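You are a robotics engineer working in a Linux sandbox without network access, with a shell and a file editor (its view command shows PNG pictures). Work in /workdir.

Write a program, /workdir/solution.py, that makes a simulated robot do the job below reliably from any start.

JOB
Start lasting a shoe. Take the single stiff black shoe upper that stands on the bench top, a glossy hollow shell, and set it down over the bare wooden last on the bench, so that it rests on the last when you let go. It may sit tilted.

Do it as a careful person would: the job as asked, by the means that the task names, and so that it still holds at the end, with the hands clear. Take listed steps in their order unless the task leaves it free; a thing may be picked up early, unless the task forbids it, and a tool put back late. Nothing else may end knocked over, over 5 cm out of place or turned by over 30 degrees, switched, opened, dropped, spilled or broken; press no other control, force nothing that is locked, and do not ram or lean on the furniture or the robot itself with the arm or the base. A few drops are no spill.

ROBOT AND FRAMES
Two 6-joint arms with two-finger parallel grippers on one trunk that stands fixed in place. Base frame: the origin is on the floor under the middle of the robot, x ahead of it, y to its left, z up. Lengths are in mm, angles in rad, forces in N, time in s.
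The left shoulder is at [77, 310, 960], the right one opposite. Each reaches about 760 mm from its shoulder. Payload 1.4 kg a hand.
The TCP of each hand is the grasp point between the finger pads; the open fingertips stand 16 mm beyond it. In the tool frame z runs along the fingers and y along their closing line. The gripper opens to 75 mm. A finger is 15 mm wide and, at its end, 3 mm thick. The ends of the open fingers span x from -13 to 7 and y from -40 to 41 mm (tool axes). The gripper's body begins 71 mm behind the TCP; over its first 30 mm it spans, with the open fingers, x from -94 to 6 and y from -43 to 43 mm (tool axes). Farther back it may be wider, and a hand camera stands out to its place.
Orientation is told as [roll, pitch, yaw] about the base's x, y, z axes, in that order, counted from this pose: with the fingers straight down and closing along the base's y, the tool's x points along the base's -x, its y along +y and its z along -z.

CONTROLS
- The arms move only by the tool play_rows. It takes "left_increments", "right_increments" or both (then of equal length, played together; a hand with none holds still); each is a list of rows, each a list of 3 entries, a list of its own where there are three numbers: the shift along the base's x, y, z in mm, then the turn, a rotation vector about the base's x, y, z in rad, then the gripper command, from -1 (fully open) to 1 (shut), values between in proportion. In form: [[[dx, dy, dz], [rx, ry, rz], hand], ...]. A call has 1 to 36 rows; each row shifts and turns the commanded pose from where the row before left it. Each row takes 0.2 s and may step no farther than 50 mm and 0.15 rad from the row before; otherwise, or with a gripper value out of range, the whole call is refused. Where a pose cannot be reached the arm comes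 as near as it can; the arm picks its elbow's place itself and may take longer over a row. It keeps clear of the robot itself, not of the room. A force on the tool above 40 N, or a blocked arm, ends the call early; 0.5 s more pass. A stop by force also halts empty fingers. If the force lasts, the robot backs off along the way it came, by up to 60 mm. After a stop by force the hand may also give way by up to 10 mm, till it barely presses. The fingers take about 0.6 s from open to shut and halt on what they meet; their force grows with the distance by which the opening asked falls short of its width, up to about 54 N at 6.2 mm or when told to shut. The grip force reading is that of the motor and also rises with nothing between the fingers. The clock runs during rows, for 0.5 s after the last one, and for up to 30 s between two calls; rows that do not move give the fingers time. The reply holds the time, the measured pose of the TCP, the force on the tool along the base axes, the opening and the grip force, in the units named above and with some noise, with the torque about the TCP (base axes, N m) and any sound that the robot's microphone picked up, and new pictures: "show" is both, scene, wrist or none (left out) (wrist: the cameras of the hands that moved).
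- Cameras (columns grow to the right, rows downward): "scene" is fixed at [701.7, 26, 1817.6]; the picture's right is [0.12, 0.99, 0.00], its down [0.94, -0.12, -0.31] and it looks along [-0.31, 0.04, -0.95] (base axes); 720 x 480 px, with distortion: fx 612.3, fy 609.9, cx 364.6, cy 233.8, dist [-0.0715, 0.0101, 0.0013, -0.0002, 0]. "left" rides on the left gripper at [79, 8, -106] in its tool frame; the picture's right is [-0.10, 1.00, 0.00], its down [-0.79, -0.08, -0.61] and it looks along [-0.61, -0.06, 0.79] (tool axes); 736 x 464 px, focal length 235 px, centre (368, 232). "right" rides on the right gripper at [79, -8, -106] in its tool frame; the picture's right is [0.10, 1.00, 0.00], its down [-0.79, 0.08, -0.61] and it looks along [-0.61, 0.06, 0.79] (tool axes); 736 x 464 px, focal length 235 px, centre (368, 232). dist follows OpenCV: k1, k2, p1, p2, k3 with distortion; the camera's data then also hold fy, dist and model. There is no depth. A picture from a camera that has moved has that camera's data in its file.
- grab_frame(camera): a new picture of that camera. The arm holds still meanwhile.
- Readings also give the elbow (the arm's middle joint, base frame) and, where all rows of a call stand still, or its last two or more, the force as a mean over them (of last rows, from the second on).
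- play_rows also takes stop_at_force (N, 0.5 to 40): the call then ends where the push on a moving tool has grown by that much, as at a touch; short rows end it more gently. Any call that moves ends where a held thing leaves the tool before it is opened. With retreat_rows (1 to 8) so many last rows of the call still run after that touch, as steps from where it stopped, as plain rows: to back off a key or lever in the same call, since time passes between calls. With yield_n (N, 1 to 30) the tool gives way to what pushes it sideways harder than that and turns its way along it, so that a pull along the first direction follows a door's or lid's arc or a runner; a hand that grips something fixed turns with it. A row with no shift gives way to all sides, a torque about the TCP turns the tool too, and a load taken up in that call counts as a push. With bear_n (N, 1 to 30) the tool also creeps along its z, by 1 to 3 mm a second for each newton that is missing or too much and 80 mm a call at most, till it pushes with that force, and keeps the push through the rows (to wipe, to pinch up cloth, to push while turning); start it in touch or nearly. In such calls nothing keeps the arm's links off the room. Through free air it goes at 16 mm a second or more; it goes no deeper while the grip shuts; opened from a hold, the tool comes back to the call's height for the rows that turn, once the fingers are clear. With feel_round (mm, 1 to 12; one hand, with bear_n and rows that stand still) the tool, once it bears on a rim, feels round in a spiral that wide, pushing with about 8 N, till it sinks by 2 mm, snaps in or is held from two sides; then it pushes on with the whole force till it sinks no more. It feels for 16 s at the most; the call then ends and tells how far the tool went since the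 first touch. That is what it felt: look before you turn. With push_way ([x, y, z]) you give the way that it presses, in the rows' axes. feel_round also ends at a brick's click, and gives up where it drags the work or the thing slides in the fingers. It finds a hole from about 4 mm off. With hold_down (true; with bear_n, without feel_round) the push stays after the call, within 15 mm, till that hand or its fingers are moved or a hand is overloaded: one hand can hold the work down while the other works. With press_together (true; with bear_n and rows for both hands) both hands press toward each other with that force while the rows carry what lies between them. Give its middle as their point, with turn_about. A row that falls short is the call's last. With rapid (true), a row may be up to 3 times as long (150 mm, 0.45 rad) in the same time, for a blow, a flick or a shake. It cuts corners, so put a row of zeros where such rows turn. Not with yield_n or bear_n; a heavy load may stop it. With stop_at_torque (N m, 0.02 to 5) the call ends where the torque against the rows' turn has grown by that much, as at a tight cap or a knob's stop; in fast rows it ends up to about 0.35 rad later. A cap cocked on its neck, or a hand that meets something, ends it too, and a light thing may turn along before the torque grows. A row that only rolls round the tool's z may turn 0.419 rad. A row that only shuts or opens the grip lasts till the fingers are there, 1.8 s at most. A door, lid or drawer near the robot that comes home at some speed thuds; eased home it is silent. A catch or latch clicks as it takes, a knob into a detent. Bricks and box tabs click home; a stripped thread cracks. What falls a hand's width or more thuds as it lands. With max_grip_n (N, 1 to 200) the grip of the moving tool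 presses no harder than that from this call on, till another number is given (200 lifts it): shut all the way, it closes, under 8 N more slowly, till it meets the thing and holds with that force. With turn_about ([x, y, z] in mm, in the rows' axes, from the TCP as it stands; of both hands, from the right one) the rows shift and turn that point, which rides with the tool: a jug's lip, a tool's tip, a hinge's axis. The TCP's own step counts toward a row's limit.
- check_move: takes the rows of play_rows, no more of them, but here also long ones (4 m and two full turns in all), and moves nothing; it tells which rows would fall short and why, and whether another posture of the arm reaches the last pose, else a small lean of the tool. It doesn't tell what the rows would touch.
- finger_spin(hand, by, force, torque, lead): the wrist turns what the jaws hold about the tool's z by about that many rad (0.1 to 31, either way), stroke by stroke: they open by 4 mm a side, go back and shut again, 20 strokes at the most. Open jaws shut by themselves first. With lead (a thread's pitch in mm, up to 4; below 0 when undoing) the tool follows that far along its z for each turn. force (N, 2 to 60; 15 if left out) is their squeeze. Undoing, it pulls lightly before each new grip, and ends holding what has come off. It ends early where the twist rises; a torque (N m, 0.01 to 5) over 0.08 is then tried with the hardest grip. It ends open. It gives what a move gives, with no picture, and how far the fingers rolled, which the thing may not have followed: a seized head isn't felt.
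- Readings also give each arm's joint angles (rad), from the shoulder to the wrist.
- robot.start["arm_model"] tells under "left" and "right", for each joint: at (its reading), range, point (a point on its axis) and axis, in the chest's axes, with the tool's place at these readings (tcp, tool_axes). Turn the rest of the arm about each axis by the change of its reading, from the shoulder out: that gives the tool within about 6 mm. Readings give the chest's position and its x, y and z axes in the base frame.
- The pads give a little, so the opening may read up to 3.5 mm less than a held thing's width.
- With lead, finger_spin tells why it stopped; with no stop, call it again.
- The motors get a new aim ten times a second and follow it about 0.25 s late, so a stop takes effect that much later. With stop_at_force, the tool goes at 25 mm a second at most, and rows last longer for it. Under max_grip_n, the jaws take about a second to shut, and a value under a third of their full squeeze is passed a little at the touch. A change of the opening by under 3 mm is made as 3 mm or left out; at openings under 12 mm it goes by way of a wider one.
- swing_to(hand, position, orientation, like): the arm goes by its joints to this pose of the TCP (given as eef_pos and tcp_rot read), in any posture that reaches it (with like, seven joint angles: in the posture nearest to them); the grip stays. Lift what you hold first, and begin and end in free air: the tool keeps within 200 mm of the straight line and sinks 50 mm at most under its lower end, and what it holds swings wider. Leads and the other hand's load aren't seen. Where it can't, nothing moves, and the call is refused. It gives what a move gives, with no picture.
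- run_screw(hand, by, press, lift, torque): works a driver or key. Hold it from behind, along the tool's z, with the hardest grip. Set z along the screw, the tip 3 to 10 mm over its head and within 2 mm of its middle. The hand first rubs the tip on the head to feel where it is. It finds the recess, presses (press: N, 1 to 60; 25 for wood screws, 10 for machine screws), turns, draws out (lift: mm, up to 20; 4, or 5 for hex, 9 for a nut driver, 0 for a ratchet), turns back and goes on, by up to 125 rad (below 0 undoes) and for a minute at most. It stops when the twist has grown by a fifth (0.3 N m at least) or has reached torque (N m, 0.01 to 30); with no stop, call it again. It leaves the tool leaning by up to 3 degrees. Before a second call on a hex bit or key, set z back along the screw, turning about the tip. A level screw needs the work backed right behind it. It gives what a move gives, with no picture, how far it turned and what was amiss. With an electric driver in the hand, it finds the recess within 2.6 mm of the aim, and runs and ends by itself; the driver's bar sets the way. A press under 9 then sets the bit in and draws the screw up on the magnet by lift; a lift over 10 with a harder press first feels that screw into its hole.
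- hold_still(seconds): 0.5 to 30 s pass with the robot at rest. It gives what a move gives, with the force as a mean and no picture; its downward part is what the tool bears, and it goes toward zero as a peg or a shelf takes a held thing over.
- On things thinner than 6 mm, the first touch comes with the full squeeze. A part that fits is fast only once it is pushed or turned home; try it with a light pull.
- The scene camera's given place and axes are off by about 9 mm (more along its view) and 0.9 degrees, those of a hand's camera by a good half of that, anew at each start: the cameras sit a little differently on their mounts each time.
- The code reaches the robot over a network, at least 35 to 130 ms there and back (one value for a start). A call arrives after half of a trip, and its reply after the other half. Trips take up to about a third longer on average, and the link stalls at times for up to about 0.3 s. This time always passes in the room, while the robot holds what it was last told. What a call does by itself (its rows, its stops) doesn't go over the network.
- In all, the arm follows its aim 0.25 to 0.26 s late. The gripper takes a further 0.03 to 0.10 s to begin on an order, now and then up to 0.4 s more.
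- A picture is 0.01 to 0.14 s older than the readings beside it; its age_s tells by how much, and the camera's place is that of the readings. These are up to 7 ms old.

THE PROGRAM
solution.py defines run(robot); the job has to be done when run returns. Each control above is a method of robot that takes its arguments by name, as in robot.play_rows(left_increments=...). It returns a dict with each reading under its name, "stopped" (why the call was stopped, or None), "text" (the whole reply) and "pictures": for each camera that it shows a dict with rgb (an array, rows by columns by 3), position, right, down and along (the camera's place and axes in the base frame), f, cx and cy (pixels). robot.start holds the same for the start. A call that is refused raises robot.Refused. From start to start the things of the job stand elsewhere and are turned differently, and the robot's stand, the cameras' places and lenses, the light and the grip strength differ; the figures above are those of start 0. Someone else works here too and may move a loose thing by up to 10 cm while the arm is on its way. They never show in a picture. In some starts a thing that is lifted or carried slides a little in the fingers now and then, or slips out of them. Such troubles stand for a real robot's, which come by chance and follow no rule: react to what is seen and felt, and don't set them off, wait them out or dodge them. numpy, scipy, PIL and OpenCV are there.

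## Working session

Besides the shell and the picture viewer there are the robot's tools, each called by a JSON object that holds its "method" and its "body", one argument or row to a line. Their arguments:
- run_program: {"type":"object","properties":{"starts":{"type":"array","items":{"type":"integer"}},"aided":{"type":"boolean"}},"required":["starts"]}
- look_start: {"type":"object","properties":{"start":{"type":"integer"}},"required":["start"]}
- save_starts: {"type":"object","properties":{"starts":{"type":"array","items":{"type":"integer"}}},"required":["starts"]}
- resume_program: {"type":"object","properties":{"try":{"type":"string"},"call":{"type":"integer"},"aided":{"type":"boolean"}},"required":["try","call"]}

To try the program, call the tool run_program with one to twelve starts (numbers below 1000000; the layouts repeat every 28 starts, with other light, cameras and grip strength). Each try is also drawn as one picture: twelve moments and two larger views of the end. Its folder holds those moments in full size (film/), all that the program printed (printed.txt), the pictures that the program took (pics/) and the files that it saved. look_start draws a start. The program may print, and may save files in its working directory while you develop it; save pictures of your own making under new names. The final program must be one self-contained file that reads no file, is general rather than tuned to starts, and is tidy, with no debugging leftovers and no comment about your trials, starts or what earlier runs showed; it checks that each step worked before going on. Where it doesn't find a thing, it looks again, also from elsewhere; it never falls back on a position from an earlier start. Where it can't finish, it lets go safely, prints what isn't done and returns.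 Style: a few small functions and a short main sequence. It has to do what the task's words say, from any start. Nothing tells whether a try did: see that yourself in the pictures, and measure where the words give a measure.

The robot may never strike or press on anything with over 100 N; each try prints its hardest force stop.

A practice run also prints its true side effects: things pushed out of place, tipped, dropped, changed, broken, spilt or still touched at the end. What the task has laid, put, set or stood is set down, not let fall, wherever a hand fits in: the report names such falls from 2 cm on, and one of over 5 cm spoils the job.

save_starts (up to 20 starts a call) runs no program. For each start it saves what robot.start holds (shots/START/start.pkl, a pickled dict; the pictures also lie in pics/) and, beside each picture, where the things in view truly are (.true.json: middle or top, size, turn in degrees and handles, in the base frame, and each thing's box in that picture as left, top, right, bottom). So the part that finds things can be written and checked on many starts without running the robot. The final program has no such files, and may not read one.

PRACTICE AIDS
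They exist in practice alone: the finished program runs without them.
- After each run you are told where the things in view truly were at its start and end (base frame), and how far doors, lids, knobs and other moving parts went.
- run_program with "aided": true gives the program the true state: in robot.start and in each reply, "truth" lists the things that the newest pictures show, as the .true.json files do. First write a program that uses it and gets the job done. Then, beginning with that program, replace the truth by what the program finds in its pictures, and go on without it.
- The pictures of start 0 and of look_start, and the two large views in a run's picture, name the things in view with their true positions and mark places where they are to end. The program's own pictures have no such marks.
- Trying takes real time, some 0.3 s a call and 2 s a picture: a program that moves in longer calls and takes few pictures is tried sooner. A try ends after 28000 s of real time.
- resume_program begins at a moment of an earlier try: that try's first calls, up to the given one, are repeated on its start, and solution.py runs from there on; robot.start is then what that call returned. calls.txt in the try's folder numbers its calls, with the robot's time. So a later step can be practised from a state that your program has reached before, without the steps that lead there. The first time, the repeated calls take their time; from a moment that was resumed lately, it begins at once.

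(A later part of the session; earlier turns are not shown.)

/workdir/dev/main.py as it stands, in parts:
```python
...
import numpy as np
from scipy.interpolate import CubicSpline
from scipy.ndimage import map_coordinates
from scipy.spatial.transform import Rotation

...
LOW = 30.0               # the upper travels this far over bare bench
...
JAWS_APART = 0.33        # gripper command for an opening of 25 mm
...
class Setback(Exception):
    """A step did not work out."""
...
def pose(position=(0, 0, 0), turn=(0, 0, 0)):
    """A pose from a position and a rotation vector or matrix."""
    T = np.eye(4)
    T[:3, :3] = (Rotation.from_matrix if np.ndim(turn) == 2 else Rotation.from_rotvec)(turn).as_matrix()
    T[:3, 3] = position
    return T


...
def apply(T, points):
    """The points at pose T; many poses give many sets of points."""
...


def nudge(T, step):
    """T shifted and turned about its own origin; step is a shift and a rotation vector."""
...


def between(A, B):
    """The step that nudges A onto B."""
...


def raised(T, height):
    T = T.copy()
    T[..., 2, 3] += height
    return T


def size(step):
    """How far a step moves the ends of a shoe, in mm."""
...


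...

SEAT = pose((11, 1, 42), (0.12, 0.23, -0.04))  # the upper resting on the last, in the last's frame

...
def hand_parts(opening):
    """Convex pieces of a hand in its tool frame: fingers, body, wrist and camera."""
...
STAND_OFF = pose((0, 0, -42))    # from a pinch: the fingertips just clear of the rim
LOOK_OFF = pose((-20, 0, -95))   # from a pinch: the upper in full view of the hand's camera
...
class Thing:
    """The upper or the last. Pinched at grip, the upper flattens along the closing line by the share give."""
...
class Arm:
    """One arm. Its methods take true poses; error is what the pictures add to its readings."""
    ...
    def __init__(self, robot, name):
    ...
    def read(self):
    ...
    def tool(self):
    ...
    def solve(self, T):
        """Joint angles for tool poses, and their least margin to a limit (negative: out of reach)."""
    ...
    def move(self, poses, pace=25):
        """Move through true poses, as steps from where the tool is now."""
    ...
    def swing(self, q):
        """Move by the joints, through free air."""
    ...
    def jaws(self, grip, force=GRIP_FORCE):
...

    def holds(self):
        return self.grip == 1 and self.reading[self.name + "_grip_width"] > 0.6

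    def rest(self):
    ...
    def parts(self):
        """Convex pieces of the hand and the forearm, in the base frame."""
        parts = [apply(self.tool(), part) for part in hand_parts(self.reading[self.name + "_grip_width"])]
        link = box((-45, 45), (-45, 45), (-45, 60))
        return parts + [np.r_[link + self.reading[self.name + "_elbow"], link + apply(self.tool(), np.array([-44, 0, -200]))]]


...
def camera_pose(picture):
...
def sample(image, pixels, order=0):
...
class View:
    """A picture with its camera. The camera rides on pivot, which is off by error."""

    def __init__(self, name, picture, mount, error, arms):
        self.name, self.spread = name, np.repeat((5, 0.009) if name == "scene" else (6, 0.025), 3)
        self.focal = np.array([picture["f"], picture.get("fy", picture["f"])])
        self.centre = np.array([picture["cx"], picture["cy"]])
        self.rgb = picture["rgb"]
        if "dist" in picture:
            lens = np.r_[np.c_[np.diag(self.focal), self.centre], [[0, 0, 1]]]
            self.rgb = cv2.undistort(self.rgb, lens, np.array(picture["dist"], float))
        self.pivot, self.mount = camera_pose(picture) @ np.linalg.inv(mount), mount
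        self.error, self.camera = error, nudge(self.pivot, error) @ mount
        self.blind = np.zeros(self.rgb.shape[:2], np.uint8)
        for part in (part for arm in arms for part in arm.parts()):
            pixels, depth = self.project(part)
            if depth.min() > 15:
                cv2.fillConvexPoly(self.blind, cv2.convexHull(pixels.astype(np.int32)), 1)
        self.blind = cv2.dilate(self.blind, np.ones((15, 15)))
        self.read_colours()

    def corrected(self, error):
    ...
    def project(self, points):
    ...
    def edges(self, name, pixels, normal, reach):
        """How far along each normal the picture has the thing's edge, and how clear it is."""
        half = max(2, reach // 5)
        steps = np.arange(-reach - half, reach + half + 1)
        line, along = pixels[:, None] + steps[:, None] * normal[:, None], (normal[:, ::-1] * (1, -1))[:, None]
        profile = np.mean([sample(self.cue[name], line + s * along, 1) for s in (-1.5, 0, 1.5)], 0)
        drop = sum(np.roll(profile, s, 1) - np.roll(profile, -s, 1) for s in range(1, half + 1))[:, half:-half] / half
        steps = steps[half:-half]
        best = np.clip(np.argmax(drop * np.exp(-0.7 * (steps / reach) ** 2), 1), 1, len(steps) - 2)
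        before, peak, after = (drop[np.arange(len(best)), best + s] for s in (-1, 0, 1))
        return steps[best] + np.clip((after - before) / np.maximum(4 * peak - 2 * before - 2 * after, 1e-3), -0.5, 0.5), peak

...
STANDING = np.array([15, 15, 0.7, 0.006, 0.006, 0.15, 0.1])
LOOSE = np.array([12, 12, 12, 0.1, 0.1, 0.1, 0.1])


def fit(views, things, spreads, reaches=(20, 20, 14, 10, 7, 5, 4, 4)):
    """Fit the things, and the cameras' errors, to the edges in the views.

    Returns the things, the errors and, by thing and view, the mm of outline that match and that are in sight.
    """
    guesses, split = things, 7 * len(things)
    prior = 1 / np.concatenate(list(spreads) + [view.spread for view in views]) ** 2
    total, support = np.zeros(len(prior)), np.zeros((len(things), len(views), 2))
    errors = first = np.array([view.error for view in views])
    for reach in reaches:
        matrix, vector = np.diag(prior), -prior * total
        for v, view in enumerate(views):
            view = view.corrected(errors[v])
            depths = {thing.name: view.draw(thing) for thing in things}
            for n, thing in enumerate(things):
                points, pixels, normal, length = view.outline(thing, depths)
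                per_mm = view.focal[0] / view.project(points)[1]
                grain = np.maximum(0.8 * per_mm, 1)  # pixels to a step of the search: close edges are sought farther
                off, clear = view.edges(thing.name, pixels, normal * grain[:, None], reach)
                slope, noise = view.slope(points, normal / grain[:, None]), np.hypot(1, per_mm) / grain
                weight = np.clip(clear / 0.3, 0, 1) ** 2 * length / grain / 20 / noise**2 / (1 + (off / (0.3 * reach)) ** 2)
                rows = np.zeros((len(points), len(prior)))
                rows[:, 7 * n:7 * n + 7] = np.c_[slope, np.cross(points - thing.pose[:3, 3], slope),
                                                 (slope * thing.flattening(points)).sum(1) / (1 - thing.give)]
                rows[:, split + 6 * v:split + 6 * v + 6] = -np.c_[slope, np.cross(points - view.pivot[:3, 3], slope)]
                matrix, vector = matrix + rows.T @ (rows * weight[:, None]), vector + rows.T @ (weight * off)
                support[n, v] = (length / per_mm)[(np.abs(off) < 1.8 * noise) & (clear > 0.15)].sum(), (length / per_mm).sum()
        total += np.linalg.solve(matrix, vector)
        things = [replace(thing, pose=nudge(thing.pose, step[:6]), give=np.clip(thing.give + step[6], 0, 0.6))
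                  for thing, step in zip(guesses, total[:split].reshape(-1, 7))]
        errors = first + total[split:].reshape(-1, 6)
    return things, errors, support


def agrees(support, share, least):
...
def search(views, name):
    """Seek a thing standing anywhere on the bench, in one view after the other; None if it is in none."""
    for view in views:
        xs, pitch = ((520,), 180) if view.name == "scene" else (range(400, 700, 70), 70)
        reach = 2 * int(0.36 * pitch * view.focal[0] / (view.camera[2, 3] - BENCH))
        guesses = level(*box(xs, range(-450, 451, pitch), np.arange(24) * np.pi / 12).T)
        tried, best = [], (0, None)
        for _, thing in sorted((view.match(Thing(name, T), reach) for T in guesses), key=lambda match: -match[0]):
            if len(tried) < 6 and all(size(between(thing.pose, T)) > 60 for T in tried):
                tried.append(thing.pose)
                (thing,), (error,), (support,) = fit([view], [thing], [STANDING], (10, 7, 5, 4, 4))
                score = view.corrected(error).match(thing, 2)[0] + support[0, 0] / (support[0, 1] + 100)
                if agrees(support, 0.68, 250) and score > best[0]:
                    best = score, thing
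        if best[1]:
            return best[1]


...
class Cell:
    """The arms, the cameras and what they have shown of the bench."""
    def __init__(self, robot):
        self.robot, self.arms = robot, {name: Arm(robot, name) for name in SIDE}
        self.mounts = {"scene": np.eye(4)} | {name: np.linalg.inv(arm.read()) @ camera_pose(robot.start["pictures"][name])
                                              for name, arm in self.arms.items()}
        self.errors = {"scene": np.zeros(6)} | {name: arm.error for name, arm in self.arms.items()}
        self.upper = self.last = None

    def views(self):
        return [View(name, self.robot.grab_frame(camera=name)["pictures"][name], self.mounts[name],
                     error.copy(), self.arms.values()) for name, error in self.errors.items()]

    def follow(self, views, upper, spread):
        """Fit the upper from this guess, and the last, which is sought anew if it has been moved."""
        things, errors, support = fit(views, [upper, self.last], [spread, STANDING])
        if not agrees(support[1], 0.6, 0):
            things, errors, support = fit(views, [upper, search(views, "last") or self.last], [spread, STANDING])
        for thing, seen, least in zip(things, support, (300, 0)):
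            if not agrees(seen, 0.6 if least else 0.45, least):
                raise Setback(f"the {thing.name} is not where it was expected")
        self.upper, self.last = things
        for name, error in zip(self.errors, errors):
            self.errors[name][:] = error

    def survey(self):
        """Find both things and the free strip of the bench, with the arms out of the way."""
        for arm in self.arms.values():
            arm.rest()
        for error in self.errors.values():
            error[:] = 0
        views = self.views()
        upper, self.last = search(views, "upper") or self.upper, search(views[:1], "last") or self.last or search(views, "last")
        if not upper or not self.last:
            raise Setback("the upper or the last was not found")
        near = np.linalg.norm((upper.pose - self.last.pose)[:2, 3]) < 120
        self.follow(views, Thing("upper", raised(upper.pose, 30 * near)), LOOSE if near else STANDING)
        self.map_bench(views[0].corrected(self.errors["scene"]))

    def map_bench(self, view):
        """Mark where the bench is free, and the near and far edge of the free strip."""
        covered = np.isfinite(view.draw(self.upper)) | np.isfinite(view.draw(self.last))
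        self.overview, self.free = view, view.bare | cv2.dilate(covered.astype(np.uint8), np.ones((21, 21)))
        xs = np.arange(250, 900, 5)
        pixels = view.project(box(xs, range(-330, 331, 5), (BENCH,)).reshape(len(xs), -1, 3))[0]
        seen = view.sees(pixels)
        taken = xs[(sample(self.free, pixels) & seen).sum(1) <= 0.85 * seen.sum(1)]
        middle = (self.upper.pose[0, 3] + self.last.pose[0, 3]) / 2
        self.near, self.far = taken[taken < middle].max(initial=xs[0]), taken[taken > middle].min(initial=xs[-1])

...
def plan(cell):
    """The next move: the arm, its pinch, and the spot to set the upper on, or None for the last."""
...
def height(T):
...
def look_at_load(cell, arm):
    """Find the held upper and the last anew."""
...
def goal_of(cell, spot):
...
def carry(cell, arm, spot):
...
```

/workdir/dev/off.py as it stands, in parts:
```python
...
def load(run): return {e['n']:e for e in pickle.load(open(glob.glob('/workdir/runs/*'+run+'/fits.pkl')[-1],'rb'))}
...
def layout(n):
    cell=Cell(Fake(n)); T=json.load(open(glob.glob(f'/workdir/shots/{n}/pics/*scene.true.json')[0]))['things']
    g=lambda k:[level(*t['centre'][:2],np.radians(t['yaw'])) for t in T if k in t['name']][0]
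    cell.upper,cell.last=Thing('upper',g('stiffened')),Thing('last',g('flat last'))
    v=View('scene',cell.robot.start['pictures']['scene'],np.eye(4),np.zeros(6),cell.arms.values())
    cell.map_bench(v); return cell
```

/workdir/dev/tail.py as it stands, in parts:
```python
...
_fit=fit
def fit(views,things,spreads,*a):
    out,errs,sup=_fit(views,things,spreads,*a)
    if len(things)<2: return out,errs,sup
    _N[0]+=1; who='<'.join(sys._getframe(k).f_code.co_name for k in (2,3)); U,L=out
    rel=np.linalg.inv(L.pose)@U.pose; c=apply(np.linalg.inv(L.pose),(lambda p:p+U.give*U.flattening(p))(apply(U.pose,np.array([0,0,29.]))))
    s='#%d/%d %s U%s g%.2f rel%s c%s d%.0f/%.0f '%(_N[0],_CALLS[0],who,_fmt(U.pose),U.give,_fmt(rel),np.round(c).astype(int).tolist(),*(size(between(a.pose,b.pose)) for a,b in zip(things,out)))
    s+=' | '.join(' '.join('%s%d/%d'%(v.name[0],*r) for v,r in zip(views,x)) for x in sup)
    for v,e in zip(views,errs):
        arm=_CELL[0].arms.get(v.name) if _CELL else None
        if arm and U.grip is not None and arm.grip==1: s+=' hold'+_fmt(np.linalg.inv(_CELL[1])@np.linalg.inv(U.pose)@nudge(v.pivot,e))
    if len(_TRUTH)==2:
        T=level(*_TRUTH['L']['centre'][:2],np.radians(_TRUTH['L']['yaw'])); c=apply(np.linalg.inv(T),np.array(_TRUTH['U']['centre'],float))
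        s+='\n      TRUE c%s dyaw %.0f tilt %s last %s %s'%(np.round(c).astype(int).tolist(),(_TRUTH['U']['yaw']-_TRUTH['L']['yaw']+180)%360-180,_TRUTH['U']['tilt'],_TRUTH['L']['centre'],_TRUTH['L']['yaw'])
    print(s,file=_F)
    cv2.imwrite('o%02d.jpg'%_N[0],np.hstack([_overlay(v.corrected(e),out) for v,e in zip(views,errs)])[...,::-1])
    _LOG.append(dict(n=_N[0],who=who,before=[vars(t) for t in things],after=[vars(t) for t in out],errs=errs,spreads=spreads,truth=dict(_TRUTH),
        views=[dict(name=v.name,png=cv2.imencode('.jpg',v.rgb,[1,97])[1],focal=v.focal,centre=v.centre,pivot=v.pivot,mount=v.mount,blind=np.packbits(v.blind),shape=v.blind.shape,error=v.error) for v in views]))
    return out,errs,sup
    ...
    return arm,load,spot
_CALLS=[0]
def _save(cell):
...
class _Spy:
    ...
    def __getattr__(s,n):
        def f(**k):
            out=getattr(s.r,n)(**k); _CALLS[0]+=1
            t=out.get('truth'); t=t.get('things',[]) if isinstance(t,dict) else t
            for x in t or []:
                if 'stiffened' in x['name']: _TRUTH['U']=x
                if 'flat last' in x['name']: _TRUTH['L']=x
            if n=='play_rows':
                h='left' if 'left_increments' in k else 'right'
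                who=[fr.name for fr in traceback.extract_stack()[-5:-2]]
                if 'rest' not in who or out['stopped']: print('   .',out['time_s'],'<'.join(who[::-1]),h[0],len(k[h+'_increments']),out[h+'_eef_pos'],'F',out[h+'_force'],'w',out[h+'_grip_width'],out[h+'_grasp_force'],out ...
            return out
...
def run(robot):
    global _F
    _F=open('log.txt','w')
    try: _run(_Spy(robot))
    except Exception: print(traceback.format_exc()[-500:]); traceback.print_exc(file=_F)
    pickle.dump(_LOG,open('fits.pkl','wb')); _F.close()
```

View /workdir/dev/a.png

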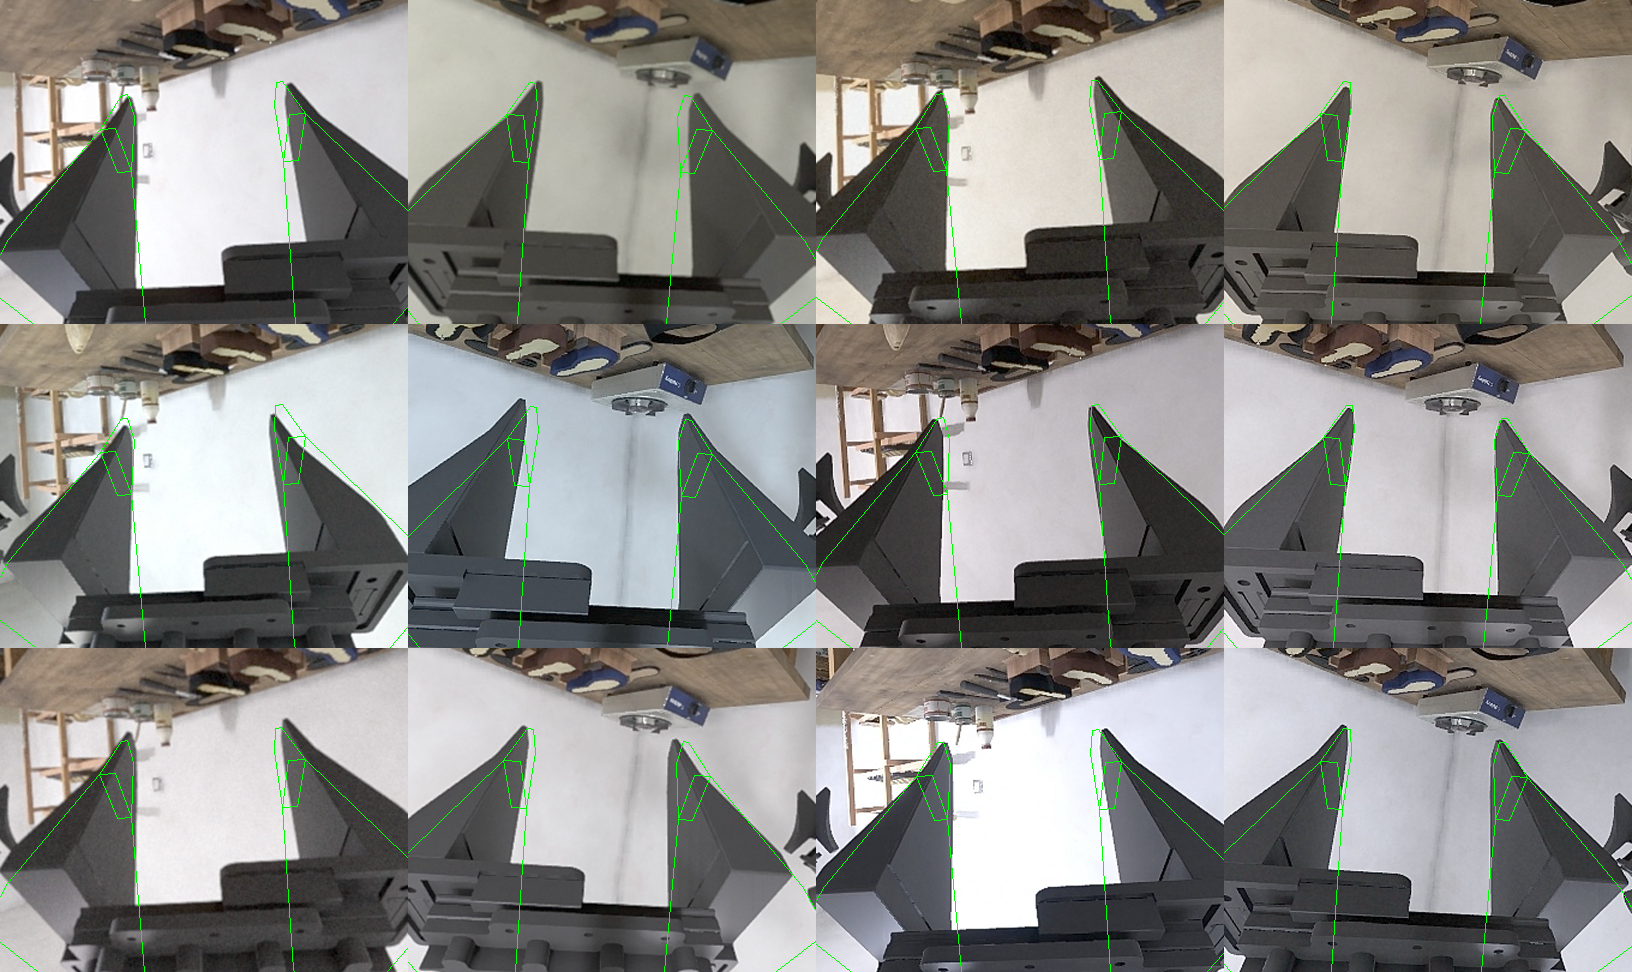

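```bash
cd /workdir/dev; sed -n 350,366p main.py; cat > fing.py <<'EOF'
from off import *
from scipy.optimize import least_squares
V=[]
for p in sorted(glob.glob('/workdir/runs/01[2-9]*/fits.pkl')+glob.glob('/workdir/runs/0[2-9]*/fits.pkl')):
    L=pickle.load(open(p,'rb'))
    if L and (p.split('start')[-1].split('/')[0] not in [v.start for v in V]):
        for v in views(L[0])[1:]: v.start=p.split('start')[-1].split('/')[0]; v.nom=v.mount; V.append(v)
print(len(V))
EDGE=np.array([(-40,0,-24),(-22,0,-10),(-7,0,16),(7,0,16),(7,3,16),(6,7,-10),(3,16,-33)],float)
def samples(E):
    t=np.linspace(0.15,0.85,5)[:,None,None]
    a,b=[(E[s]+(0,37.5,0)) for s in (slice(None,-1),slice(1,None))]
    P=((1-t)*a+t*b).reshape(-1,3); D=np.tile(b-a,(5,1))
    return np.r_[P,P*(1,-1,1)],np.r_[D,-D*(1,-1,1)]
def proj(v,m,P):
    l=(P-m[:3,3])@m[:3,:3]; return l[:,:2]/l[:,2:]*v.focal+v.centre
def measure(v,m,E,reach):
    P,D=samples(E); px=proj(v,m,P); d=proj(v,m,P+0.01*D)-px; n=d[:,::-1]*(1,-1); n/=np.linalg.norm(n,axis=1,keepdims=True)
    if v.name=='right' or True: pass
    off,clear=v.edges('finger',px,n,reach); return px,n,off,clear
for v in V:
    g=np.log(cv2.GaussianBlur(v.rgb.mean(2).astype(np.float32),(0,0),0.8)+8); v.cue['finger']=np.clip((np.percentile(g,80)-g)/0.9,0,1)
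P,D=samples(EDGE); v=V[0]; px,n,_,_=measure(v,v.nom,EDGE,8); print((sample(v.cue['finger'],px-8*n)-sample(v.cue['finger'],px+8*n)).mean())
x=np.zeros((len(V),6)); e=np.zeros_like(EDGE); sp=np.repeat((3.2,0.008),3)
for reach in (16,16,10,6,4,4):
    meas=[]
    for v,s in zip(V,x):
        px,n,off,clear=measure(v,nudge(v.nom,s),EDGE+e,reach); meas.append((px+off[:,None]*n,n,np.clip(clear/0.3,0,1)/np.hypot(1,off/(0.3*reach))))
    def res(u):
        E=EDGE+u[:EDGE.size].reshape(-1,3); X=u[EDGE.size:].reshape(-1,6); P,_=samples(E)
        return np.concatenate([((proj(v,nudge(v.nom,s),P)-q)*n).sum(1)*w/1.5 for v,s,(q,n,w) in zip(V,X,meas)]+[(X/sp).ravel(),(u[:EDGE.size].reshape(-1,3)/(4,2,4)).ravel()])
    u=least_squares(res,np.r_[e.ravel(),x.ravel()],max_nfev=4).x; e=u[:EDGE.size].reshape(-1,3); x=u[EDGE.size:].reshape(-1,6); print(reach,np.std(res(u)[:len(V)*60])*1.5)
print((EDGE+e).round(1))
for v,s in zip(V,x): print(v.start,v.name,s[:3].round(1),np.degrees(s[3:]).round(1))
print(x.mean(0).round(2),x.std(0).round(3))
ims=[]
for v,s in list(zip(V,x))[:8]:
    im=cv2.resize((255*(v.rgb/255.)**0.7).astype(np.uint8)[180:300,270:470],None,fx=2,fy=2,interpolation=cv2.INTER_CUBIC)
    for p in proj(v,nudge(v.nom,s),samples(EDGE+e)[0]): cv2.circle(im,tuple(int(round(c)) for c in (p-(270,180)+0.5)*2-0.5),1,(0,255,0),-1)
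    ims.append(im)
cv2.imwrite('a.png',np.vstack([np.hstack(ims[k:k+4]) for k in (0,4)])[...,::-1])
EOF
python3 fing.py
```

```text
        ring, rib = np.diff(np.pad(facing, ((1, 1), (0, 0))), axis=0) != 0, facing != np.roll(facing, 1, 1)
        ends = np.r_[points[ring], points[:-1][rib]], np.r_[np.roll(points, -1, 1)[ring], points[1:][rib]]
        middle, run = (ends[0] + ends[1]) / 2, self.project(ends[1])[0] - self.project(ends[0])[0]
        pixels, depth = self.project(middle)
        length = np.linalg.norm(run, axis=1) + 1e-9
        normal = run[:, ::-1] * (1, -1) / length[:, None]
        covered = [np.isfinite(sample(depths[name], pixels + s * normal)).astype(int) for s in (-2, 2)]
        normal *= (covered[0] - covered[1])[:, None]
        keep = normal.any(1) & (length > 0.5) & (depth > 18) & self.sees(pixels)
        for other in set(depths) - {name}:
            for s in (-3, 3):
                keep &= sample(depths[other], pixels + s * normal) > depth
        return middle[keep], pixels[keep], normal[keep], length[keep]

    def edges(self, name, pixels, normal, reach):
        """How far along each normal the picture has the thing's edge, and how clear it is."""
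        half = max(2, reach // 5)
12
0.53385186
16 1.0889430352863774
16 0.6140121046912324
10 0.4168333504453
6 0.29880810513760914
4 0.22784596216394987
4 0.22312933417568503
[[-39.1   1.7 -24.3]
 [-22.8   0.3  -7.4]
 [ -5.3   0.5  16.8]
 [  6.9   0.3  16.3]
 [  7.8   2.8  14.7]
 [  8.5   7.  -12.5]
 [  8.   16.  -33.1]]
17 left [-1.5 -3.1  4.7] [ 0.  -0.   0.2]
17 right [-2.2 -3.1  1. ] [-0.  -0.   0.4]
0 left [ 5.8  2.3 -3. ] [ 0.1  0.2 -0.2]
0 right [-6.3  3.7  4.4] [ 0.1 -0.1 -0.3]
28 left [-0.7  2.3  1.9] [ 0.1 -0.  -0.2]
28 right [ 2.3 -0.2 -2.4] [-0.3  0.   0.2]
3 left [-4.1 -2.6 -1.1] [ 0.  -0.1  0.2]
3 right [ 2.   4.1 -5. ] [-0.1 -0.2 -0.2]
31 left [-2.2 -2.7  3.5] [0.1 0.  0.2]
31 right [-0.4  2.  -2.6] [ 0.1 -0.1 -0.3]
45 left [-3.  -0.5  1.3] [-0.   0.1  0.2]
45 right [ 3.9  0.2 -2.6] [-0.5 -0.   0.4]
[-0.53  0.19  0.02 -0.   -0.    0.  ] [3.325e+00 2.563e+00 3.075e+00 3.000e-03 2.000e-03 4.000e-03]
```

View /workdir/dev/a.png

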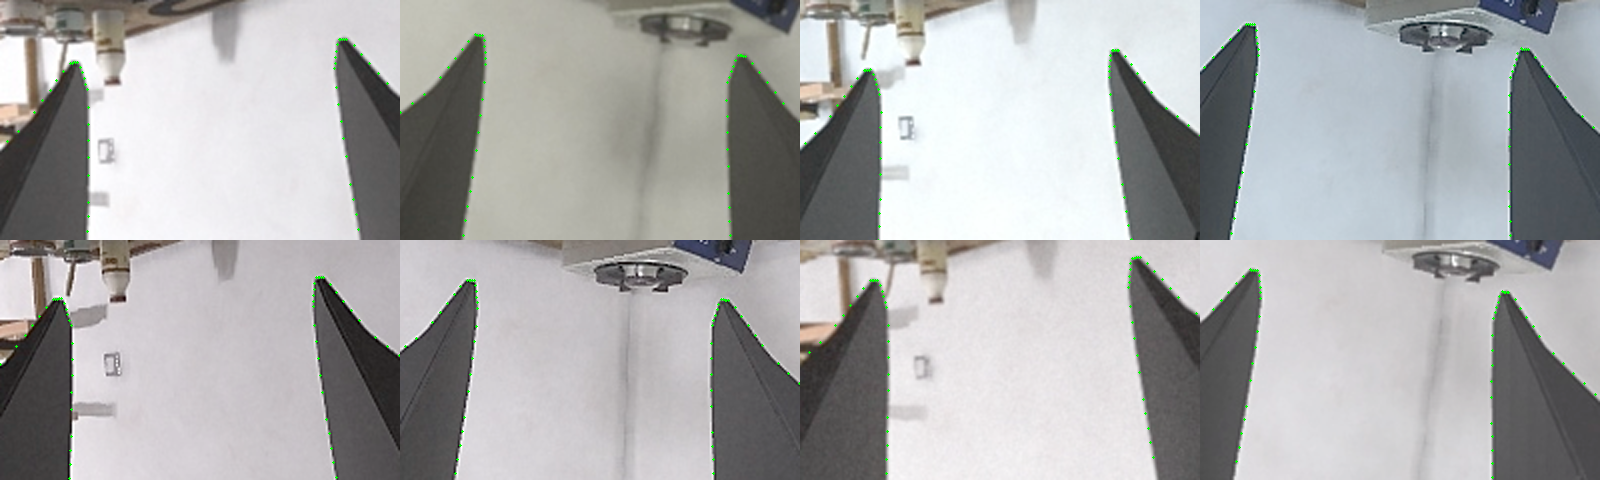

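```bash
cd /workdir/dev; cp main.py main_v2.py; python3 - <<'EOF'
s=open('main.py').read()
def rep(a,b,n=1):
    global s
    assert s.count(a)>=1,a
    s=s.replace(a,b)
rep("from scipy.interpolate import CubicSpline\n","from scipy.interpolate import CubicSpline\nfrom scipy.linalg import block_diag\n")
rep('''SEAT = pose(''','''# The outline of a finger as its hand's camera sees it, from the pad's face round the tip to its back.
FINGER = np.array([(-39, 1.7, -24), (-23, 0.3, -7.5), (-5.3, 0.5, 16.8), (6.9, 0.3, 16.3), (7.8, 2.8, 14.7),
                   (8.5, 7, -12.5), (8, 16, -33)])

SEAT = pose(''')
rep("SEAT = pose((11, 1, 42), (0.12, 0.23, -0.04))","SEAT = pose((11, 6, 42), (0.03, 0.23, 0))")
rep("def __init__(self, name, picture, mount, error, arms):","def __init__(self, name, picture, pivot, mount, error, arms):")
rep("""        self.pivot, self.mount = camera_pose(picture) @ np.linalg.inv(mount), mount
        self.error, self.camera = error, nudge(self.pivot, error) @ mount
""","""        self.pivot, self.mount, self.error, self.camera = pivot, mount, error, nudge(pivot, error) @ mount
""")
rep('''def edges(self, name, pixels, normal, reach):
        """How far along each normal the picture has the thing's edge, and how clear it is."""''','''def edges(self, cue, pixels, normal, reach):
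        """How far along each normal the cue falls off, and how clearly."""''')
rep("sample(self.cue[name], line","sample(cue, line")
rep("view.edges(thing.name, pixels","view.edges(view.cue[thing.name], pixels")
rep('''def fit(views, things, spreads, reaches''','''def true_mount(view, opening):
    """Where a hand's camera sits on its tool, told by the outline of the fingers before the pale wall."""
    grey = np.log(cv2.GaussianBlur(view.rgb.mean(2), (0, 0), 0.8) + 8)
    dark = np.clip((np.percentile(grey, 80) - grey) / 0.9, 0, 1)
    sides = np.array([(1, 1, 1), (1, -1, 1)])[:, None, None]
    points, ahead = (apply(view.pivot, (sides * (FINGER[:-1] + t[:, None, None] * np.diff(FINGER, axis=0) + (0, opening / 2, 0))
                                        ).reshape(-1, 3)) for t in np.linspace(0.15, 0.85, 5) + [[0], [0.01]])
    error, side = np.zeros(6), np.repeat((1, -1), len(points) // 2)[:, None]
    for reach in (16, 16, 10, 6, 4):
        pixels = view.project(points)[0]
        run = view.project(ahead)[0] - pixels
        normal = side * run[:, ::-1] * (1, -1) / np.linalg.norm(run, axis=1, keepdims=True)
        off, clear = view.edges(dark, pixels, normal, reach)
        slope, weight = view.slope(points, normal), np.clip(clear / 0.3, 0, 1) ** 2 / (1 + (off / (0.3 * reach)) ** 2)
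        error = error - np.r_[np.linalg.solve(slope.T * weight @ slope + 0.3 * np.eye(3), slope.T * weight @ off + 0.3 * error[:3]), 0, 0, 0]
        view = view.corrected(error)
    return np.linalg.inv(view.pivot) @ view.camera


def fit(views, things, doubt, reaches''')
rep('''    Returns the things, the errors and, by thing and view, the mm of outline that match and that are in sight.
''','''    doubt is the covariance of the things and the errors. Returns the things, the errors, the doubt that is
    left and, by thing and view, the mm of outline that match and that are in sight.
''')
rep("    prior = 1 / np.concatenate(list(spreads) + [view.spread for view in views]) ** 2\n","    prior = np.linalg.inv(doubt)\n")
rep("matrix, vector = np.diag(prior), -prior * total","matrix, vector = prior, -prior @ total")
rep("    return things, errors, support\n","    return things, errors, np.linalg.inv(matrix), support\n")
rep("(thing,), (error,), (support,) = fit([view], [thing], [STANDING], (10, 7, 5, 4, 4))","(thing,), (error,), _, (support,) = fit([view], [thing], variance(STANDING, view.spread), (10, 7, 5, 4, 4))")
rep('''LOOSE = np.array([12, 12, 12, 0.1, 0.1, 0.1, 0.1])
''','''LOOSE = np.array([12, 12, 12, 0.1, 0.1, 0.1, 0.1])


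def variance(*spreads):
    return np.diag(np.concatenate(spreads) ** 2)
''')
a=s.index("        self.mounts = {"); b=s.index("    def map_bench")
s=s[:a]+'''        self.mounts = {"scene": np.eye(4)} | {name: np.linalg.inv(arm.read()) @ camera_pose(robot.start["pictures"][name])
                                              for name, arm in self.arms.items()}
        self.errors = {"scene": np.zeros(6)} | {name: arm.error for name, arm in self.arms.items()}
        self.upper = self.last = None
        self.pivots = self.doubt = None  # at the latest fit: the cameras' pivots, the covariance of the last and the errors

    def view(self, name):
        reply = self.robot.grab_frame(camera=name)
        for arm in self.arms.values():
            arm.reading = reply
        pivot = self.arms[name].read() if name in self.arms else camera_pose(reply["pictures"][name])
        return View(name, reply["pictures"][name], pivot, self.mounts[name], self.errors[name].copy(), self.arms.values())

    def views(self):
        return [self.view(name) for name in self.errors]

    def calibrate(self):
        for name, arm in self.arms.items():
            arm.rest()
            self.mounts[name] = true_mount(self.view(name), arm.opening())

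    def follow(self, views, upper, spread):
        """Fit the upper from this guess, and the last, which is sought anew if it has been moved."""
        drift = [view.spread * min(0.02 + size(between(pivot, view.pivot)) / 200, 1) for view, pivot in zip(views, self.pivots)]
        doubt = self.doubt + variance(0.03 * STANDING, *drift)
        things, errors, left, support = fit(views, [upper, self.last], block_diag(variance(spread), doubt))
        if not agrees(support[1], 0.6, 0):
            things, errors, left, support = fit(views, [upper, search(views, "last") or self.last],
                                                block_diag(variance(spread, STANDING), doubt[7:, 7:]))
        for thing, seen, least in zip(things, support, (300, 0)):
            if not agrees(seen, 0.6 if least else 0.45, least):
                raise Setback(f"the {thing.name} is not where it was expected")
        (self.upper, self.last), self.doubt, self.pivots = things, left[7:, 7:], [view.pivot for view in views]
        for name, error in zip(self.errors, errors):
            self.errors[name][:] = error

    def survey(self):
        """Find both things and the free strip of the bench, with the arms out of the way."""
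        for arm in self.arms.values():
            arm.rest()
        for error in self.errors.values():
            error[:] = 0
        views = self.views()
        self.pivots, self.doubt = [view.pivot for view in views], variance(STANDING, *(view.spread for view in views))
        upper, self.last = search(views, "upper") or self.upper, search(views[:1], "last") or self.last or search(views, "last")
        if not upper or not self.last:
            raise Setback("the upper or the last was not found")
        near = np.linalg.norm((upper.pose - self.last.pose)[:2, 3]) < 120
        self.follow(views, Thing("upper", raised(upper.pose, 30 * near)), LOOSE if near else STANDING)
        self.map_bench(views[0].corrected(self.errors["scene"]))

'''+s[b:]
rep('''    def holds(self):
        return self.grip == 1 and self.reading[self.name + "_grip_width"] > 0.6''','''    def opening(self):
        return self.reading[self.name + "_grip_width"]

    def holds(self):
        return self.grip == 1 and self.opening() > 0.6''')
rep('hand_parts(self.reading[self.name + "_grip_width"])','hand_parts(self.opening())')
open('main.py','w').write(s)

s=open('tail.py').read()
rep("out,errs,sup=_fit(views,things,spreads,*a)\n    if len(things)<2: return out,errs,sup","out,errs,left,sup=_fit(views,things,spreads,*a)\n    if len(things)<2: return out,errs,left,sup")
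rep("    return out,errs,sup\n","    return out,errs,left,sup\n")
rep("            if n=='play_rows':\n","            if n=='play_rows':\n                _MOVES.append((k,{a:b for a,b in out.items() if a not in('pictures','truth')}))\n")
rep("_CALLS=[0]","_CALLS=[0]; _MOVES=[]")
rep("pickle.dump(_LOG,open('fits.pkl','wb'));","pickle.dump(_LOG,open('fits.pkl','wb')); pickle.dump(({a:b for a,b in robot.start.items() if a not in('pictures','truth')},_MOVES),open('moves.pkl','wb'));")
open('tail.py','w').write(s)
s=open('off.py').read()
rep("v=View('scene',cell.robot.start['pictures']['scene'],np.eye(4)","v=View('scene',cell.robot.start['pictures']['scene'],camera_pose(cell.robot.start['pictures']['scene']),np.eye(4)")
open('off.py','w').write(s)
EOF
cat > t.py <<'EOF'
from off import *
for run in ('015_start17','015_start0','015_start3'):
    for v in views(load(run)[1])[1:]: print(run,v.name,between(v.mount,true_mount(v.corrected(np.zeros(6)),75)).round(1)[:3])
    for n,e in load(run).items():
        if n in (1,2,3,4,5,6,9): print(n,*[np.r_[x[:3].round(),np.degrees(x[3:]).round(1)] for x in e['errs']])
EOF
python3 t.py
cat > exp.py <<'EOF'
import os,random
def _look_free(cell,guess=None):
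    try: cell.follow(cell.views(), cell.upper if guess is None else Thing('upper',guess), LOOSE)
    except Setback as e: print('  !',e,file=_F)
_n=int(os.getcwd().split('start')[-1])
_force=(8,15)[_n//28%2]
_jaws0=Arm.jaws
Arm.jaws=lambda self,grip: _jaws0(self,grip,_force)
def pick(cell, arm, load):
    arm.jaws(JAWS_APART)
    arm.swing(arm.solve(raised(cell.upper.pose @ load @ LOOK_OFF, 50))[0])
    for back in (LOOK_OFF, STAND_OFF):
        arm.move([cell.upper.pose @ load @ back])
        cell.follow(cell.views(), cell.upper, LOOSE if height(cell.upper.pose) > 6 else STANDING)
    arm.move([cell.upper.pose @ load @ STAND_OFF, cell.upper.pose @ load], 8)
    arm.jaws(1); arm.jaws(0.85); arm.jaws(1)
    arm.load, cell.upper = load, replace(cell.upper, grip=load, give=0.1)
    arm.move([raised(arm.tool(), LOW + 5)], 8)
    look_at_load(cell, arm)
def _run(robot):
    cell=Cell(robot); cell.calibrate(); cell.survey()
    arm,load,spot=plan(cell); print('force',_force); pick(cell,arm,load); carry(cell,arm,spot)
    for above in (40,15,5,0):
        arm.move([raised(goal_of(cell,spot),above)@arm.load],6); look_at_load(cell,arm)
    arm.jaws(0.84); cell.upper=Thing('upper',cell.upper.pose); _look_free(cell)
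    arm.jaws(JAWS_APART); _look_free(cell)
    arm.move([arm.tool()@STAND_OFF],8); _look_free(cell)
    arm.move([raised(arm.tool(),60)]); arm.load=None
    cell.survey()
EOF
cat main.py tail.py exp.py > ../solution.py
```

```text
015_start17 left [-1.4 -3.4  4.5]
015_start17 right [-2.3 -3.7  0.9]
1 [-1.   3.  -0.   0.6  0.3 -0.1] [ 4.  -6.  -5.   0.2  1.  -1.3] [ 1.  -2.   2.  -1.8 -3.   0.6]
2 [-1.   2.  -2.   0.8  0.3 -0.1] [ 7.  -7.  -6.   0.3  1.2 -1.1] [-2.  -2.  -2.  -1.9 -3.7  0.4]
3 [-2.   2.  -2.   0.9  0.4 -0.2] [ 7.  -7.  -7.   0.2  1.5 -0.5] [-1.  -3.  -4.  -1.8 -4.3  0.4]
4 [-1.   1.  -2.   0.8  0.3 -0.1] [ 7.  -7.  -6.   0.   1.1 -0.7] [-1.  -3.  -5.  -2.2 -3.7  0.1]
5 [-1.   2.  -0.   0.7  0.3 -0. ] [ 5.  -7.  -7.   0.2  1.6 -0.7] [ 1.  -3.  -1.  -1.9 -3.8 -0.8]
6 [-1.   2.  -0.   0.7  0.3  0. ] [ 5.  -6.  -5.   0.1  1.3 -0.6] [ 1.  -4.  -2.  -1.8 -3.7 -1.1]
9 [-1.   2.   1.   0.7  0.3  0.1] [ 4.  -5.  -3.   0.2  0.8 -0.7] [ 2.  -5.  -1.  -1.9 -3.3 -1.4]
015_start0 left [ 6.1  2.5 -2.6]
015_start0 right [-6.3  4.1  4.1]
1 [ 0.   1.   1.   0.  -0.1 -0.3] [-3.  -5.   1.  -1.  -1.3 -0.7] [ 3.   3.  -1.  -0.6 -0.   1.1]
2 [-0.  -0.  -0.  -0.  -0.1 -0.2] [-4.  -3.   1.  -0.6 -1.4 -1.9] [ 4.   3.  -3.  -0.5 -0.   1.1]
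3 [-1.  -0.   0.   0.  -0.1 -0.2] [-4.  -4.   2.  -0.9 -1.5 -2.3] [ 5.   4.  -4.  -0.4  0.   1.2]
4 [-1.  -1.  -0.  -0.  -0.1 -0.2] [-5.  -4.   2.  -0.6 -1.3 -2.5] [ 6.   3.  -5.  -0.2  0.   1.1]
5 [-2.  -1.  -2.  -0.1 -0.  -0.2] [-3.  -2.   1.  -0.6 -1.  -1.9] [ 6.   2.  -5.  -0.1  0.3  1.2]
6 [-3.  -2.  -3.  -0.  -0.1 -0.2] [-2.  -2.   1.  -0.6 -0.6 -1.8] [ 5.   1.  -5.  -0.1  0.2  1.3]
9 [-3.  -3.  -3.   0.  -0.1 -0.3] [-2.   0.   2.  -1.1  0.1 -1.5] [ 5.   1.  -7.  -0.  -0.1  1.6]
015_start3 left [-4.1 -3.  -1.4]
015_start3 right [ 1.8  4.6 -5.3]
1 [ 0.   1.  -1.   0.2 -0.1 -0. ] [ 0.  -5.   6.  -1.2 -0.9 -0.3] [-0.   2.   5.  -1.5 -3.1  0.1]
2 [-0.   1.  -1.   0.1  0.   0.1] [ 4.  -2.   6.  -1.5 -0.8 -0.1] [-3.   0.   7.  -2.1 -3.5  0.2]
3 [-0.   1.  -2.   0.   0.   0.3] [ 4.  -3.   6.  -1.1 -0.7 -1.8] [-4.   1.   8.  -2.3 -3.8  0.4]
4 [ 0.   1.  -3.  -0.1 -0.   0.4] [ 5.  -2.   6.  -1.   0.3 -1.9] [-4.   2.   7.  -2.3 -3.8 -0.1]
5 [ 0.   2.  -3.  -0.  -0.2  0.4] [ 4.  -3.   7.  -0.9  0.3 -1.9] [-5.  -0.   7.  -1.9 -3.9 -0.6]
6 [ 1.   1.  -2.  -0.1 -0.3  0.5] [ 4.   1.   5.  -0.6  0.5 -2.1] [-5.  -2.   8.  -2.2 -3.6 -1.2]
9 [ 1.  -0.  -1.  -0.5 -0.5  0.6] [ 4.   7.   3.  -0.2  0.4 -1.9] [-7.  -4.  11.  -1.9 -4.1 -2.2]
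```

```bash
cd /workdir/dev; sed -i 's/else (6, 0.025), 3)/else (6, 0.035), 3)/; s|view.spread \* min(0.02 + size(between(pivot, view.pivot)) / 200, 1)|view.spread * min(0.02 + size(between(pivot, view.pivot)) / 300, 0.6)|' main.py off.py; cat main.py tail.py exp.py > ../solution.py
```

```text
(no output)
```

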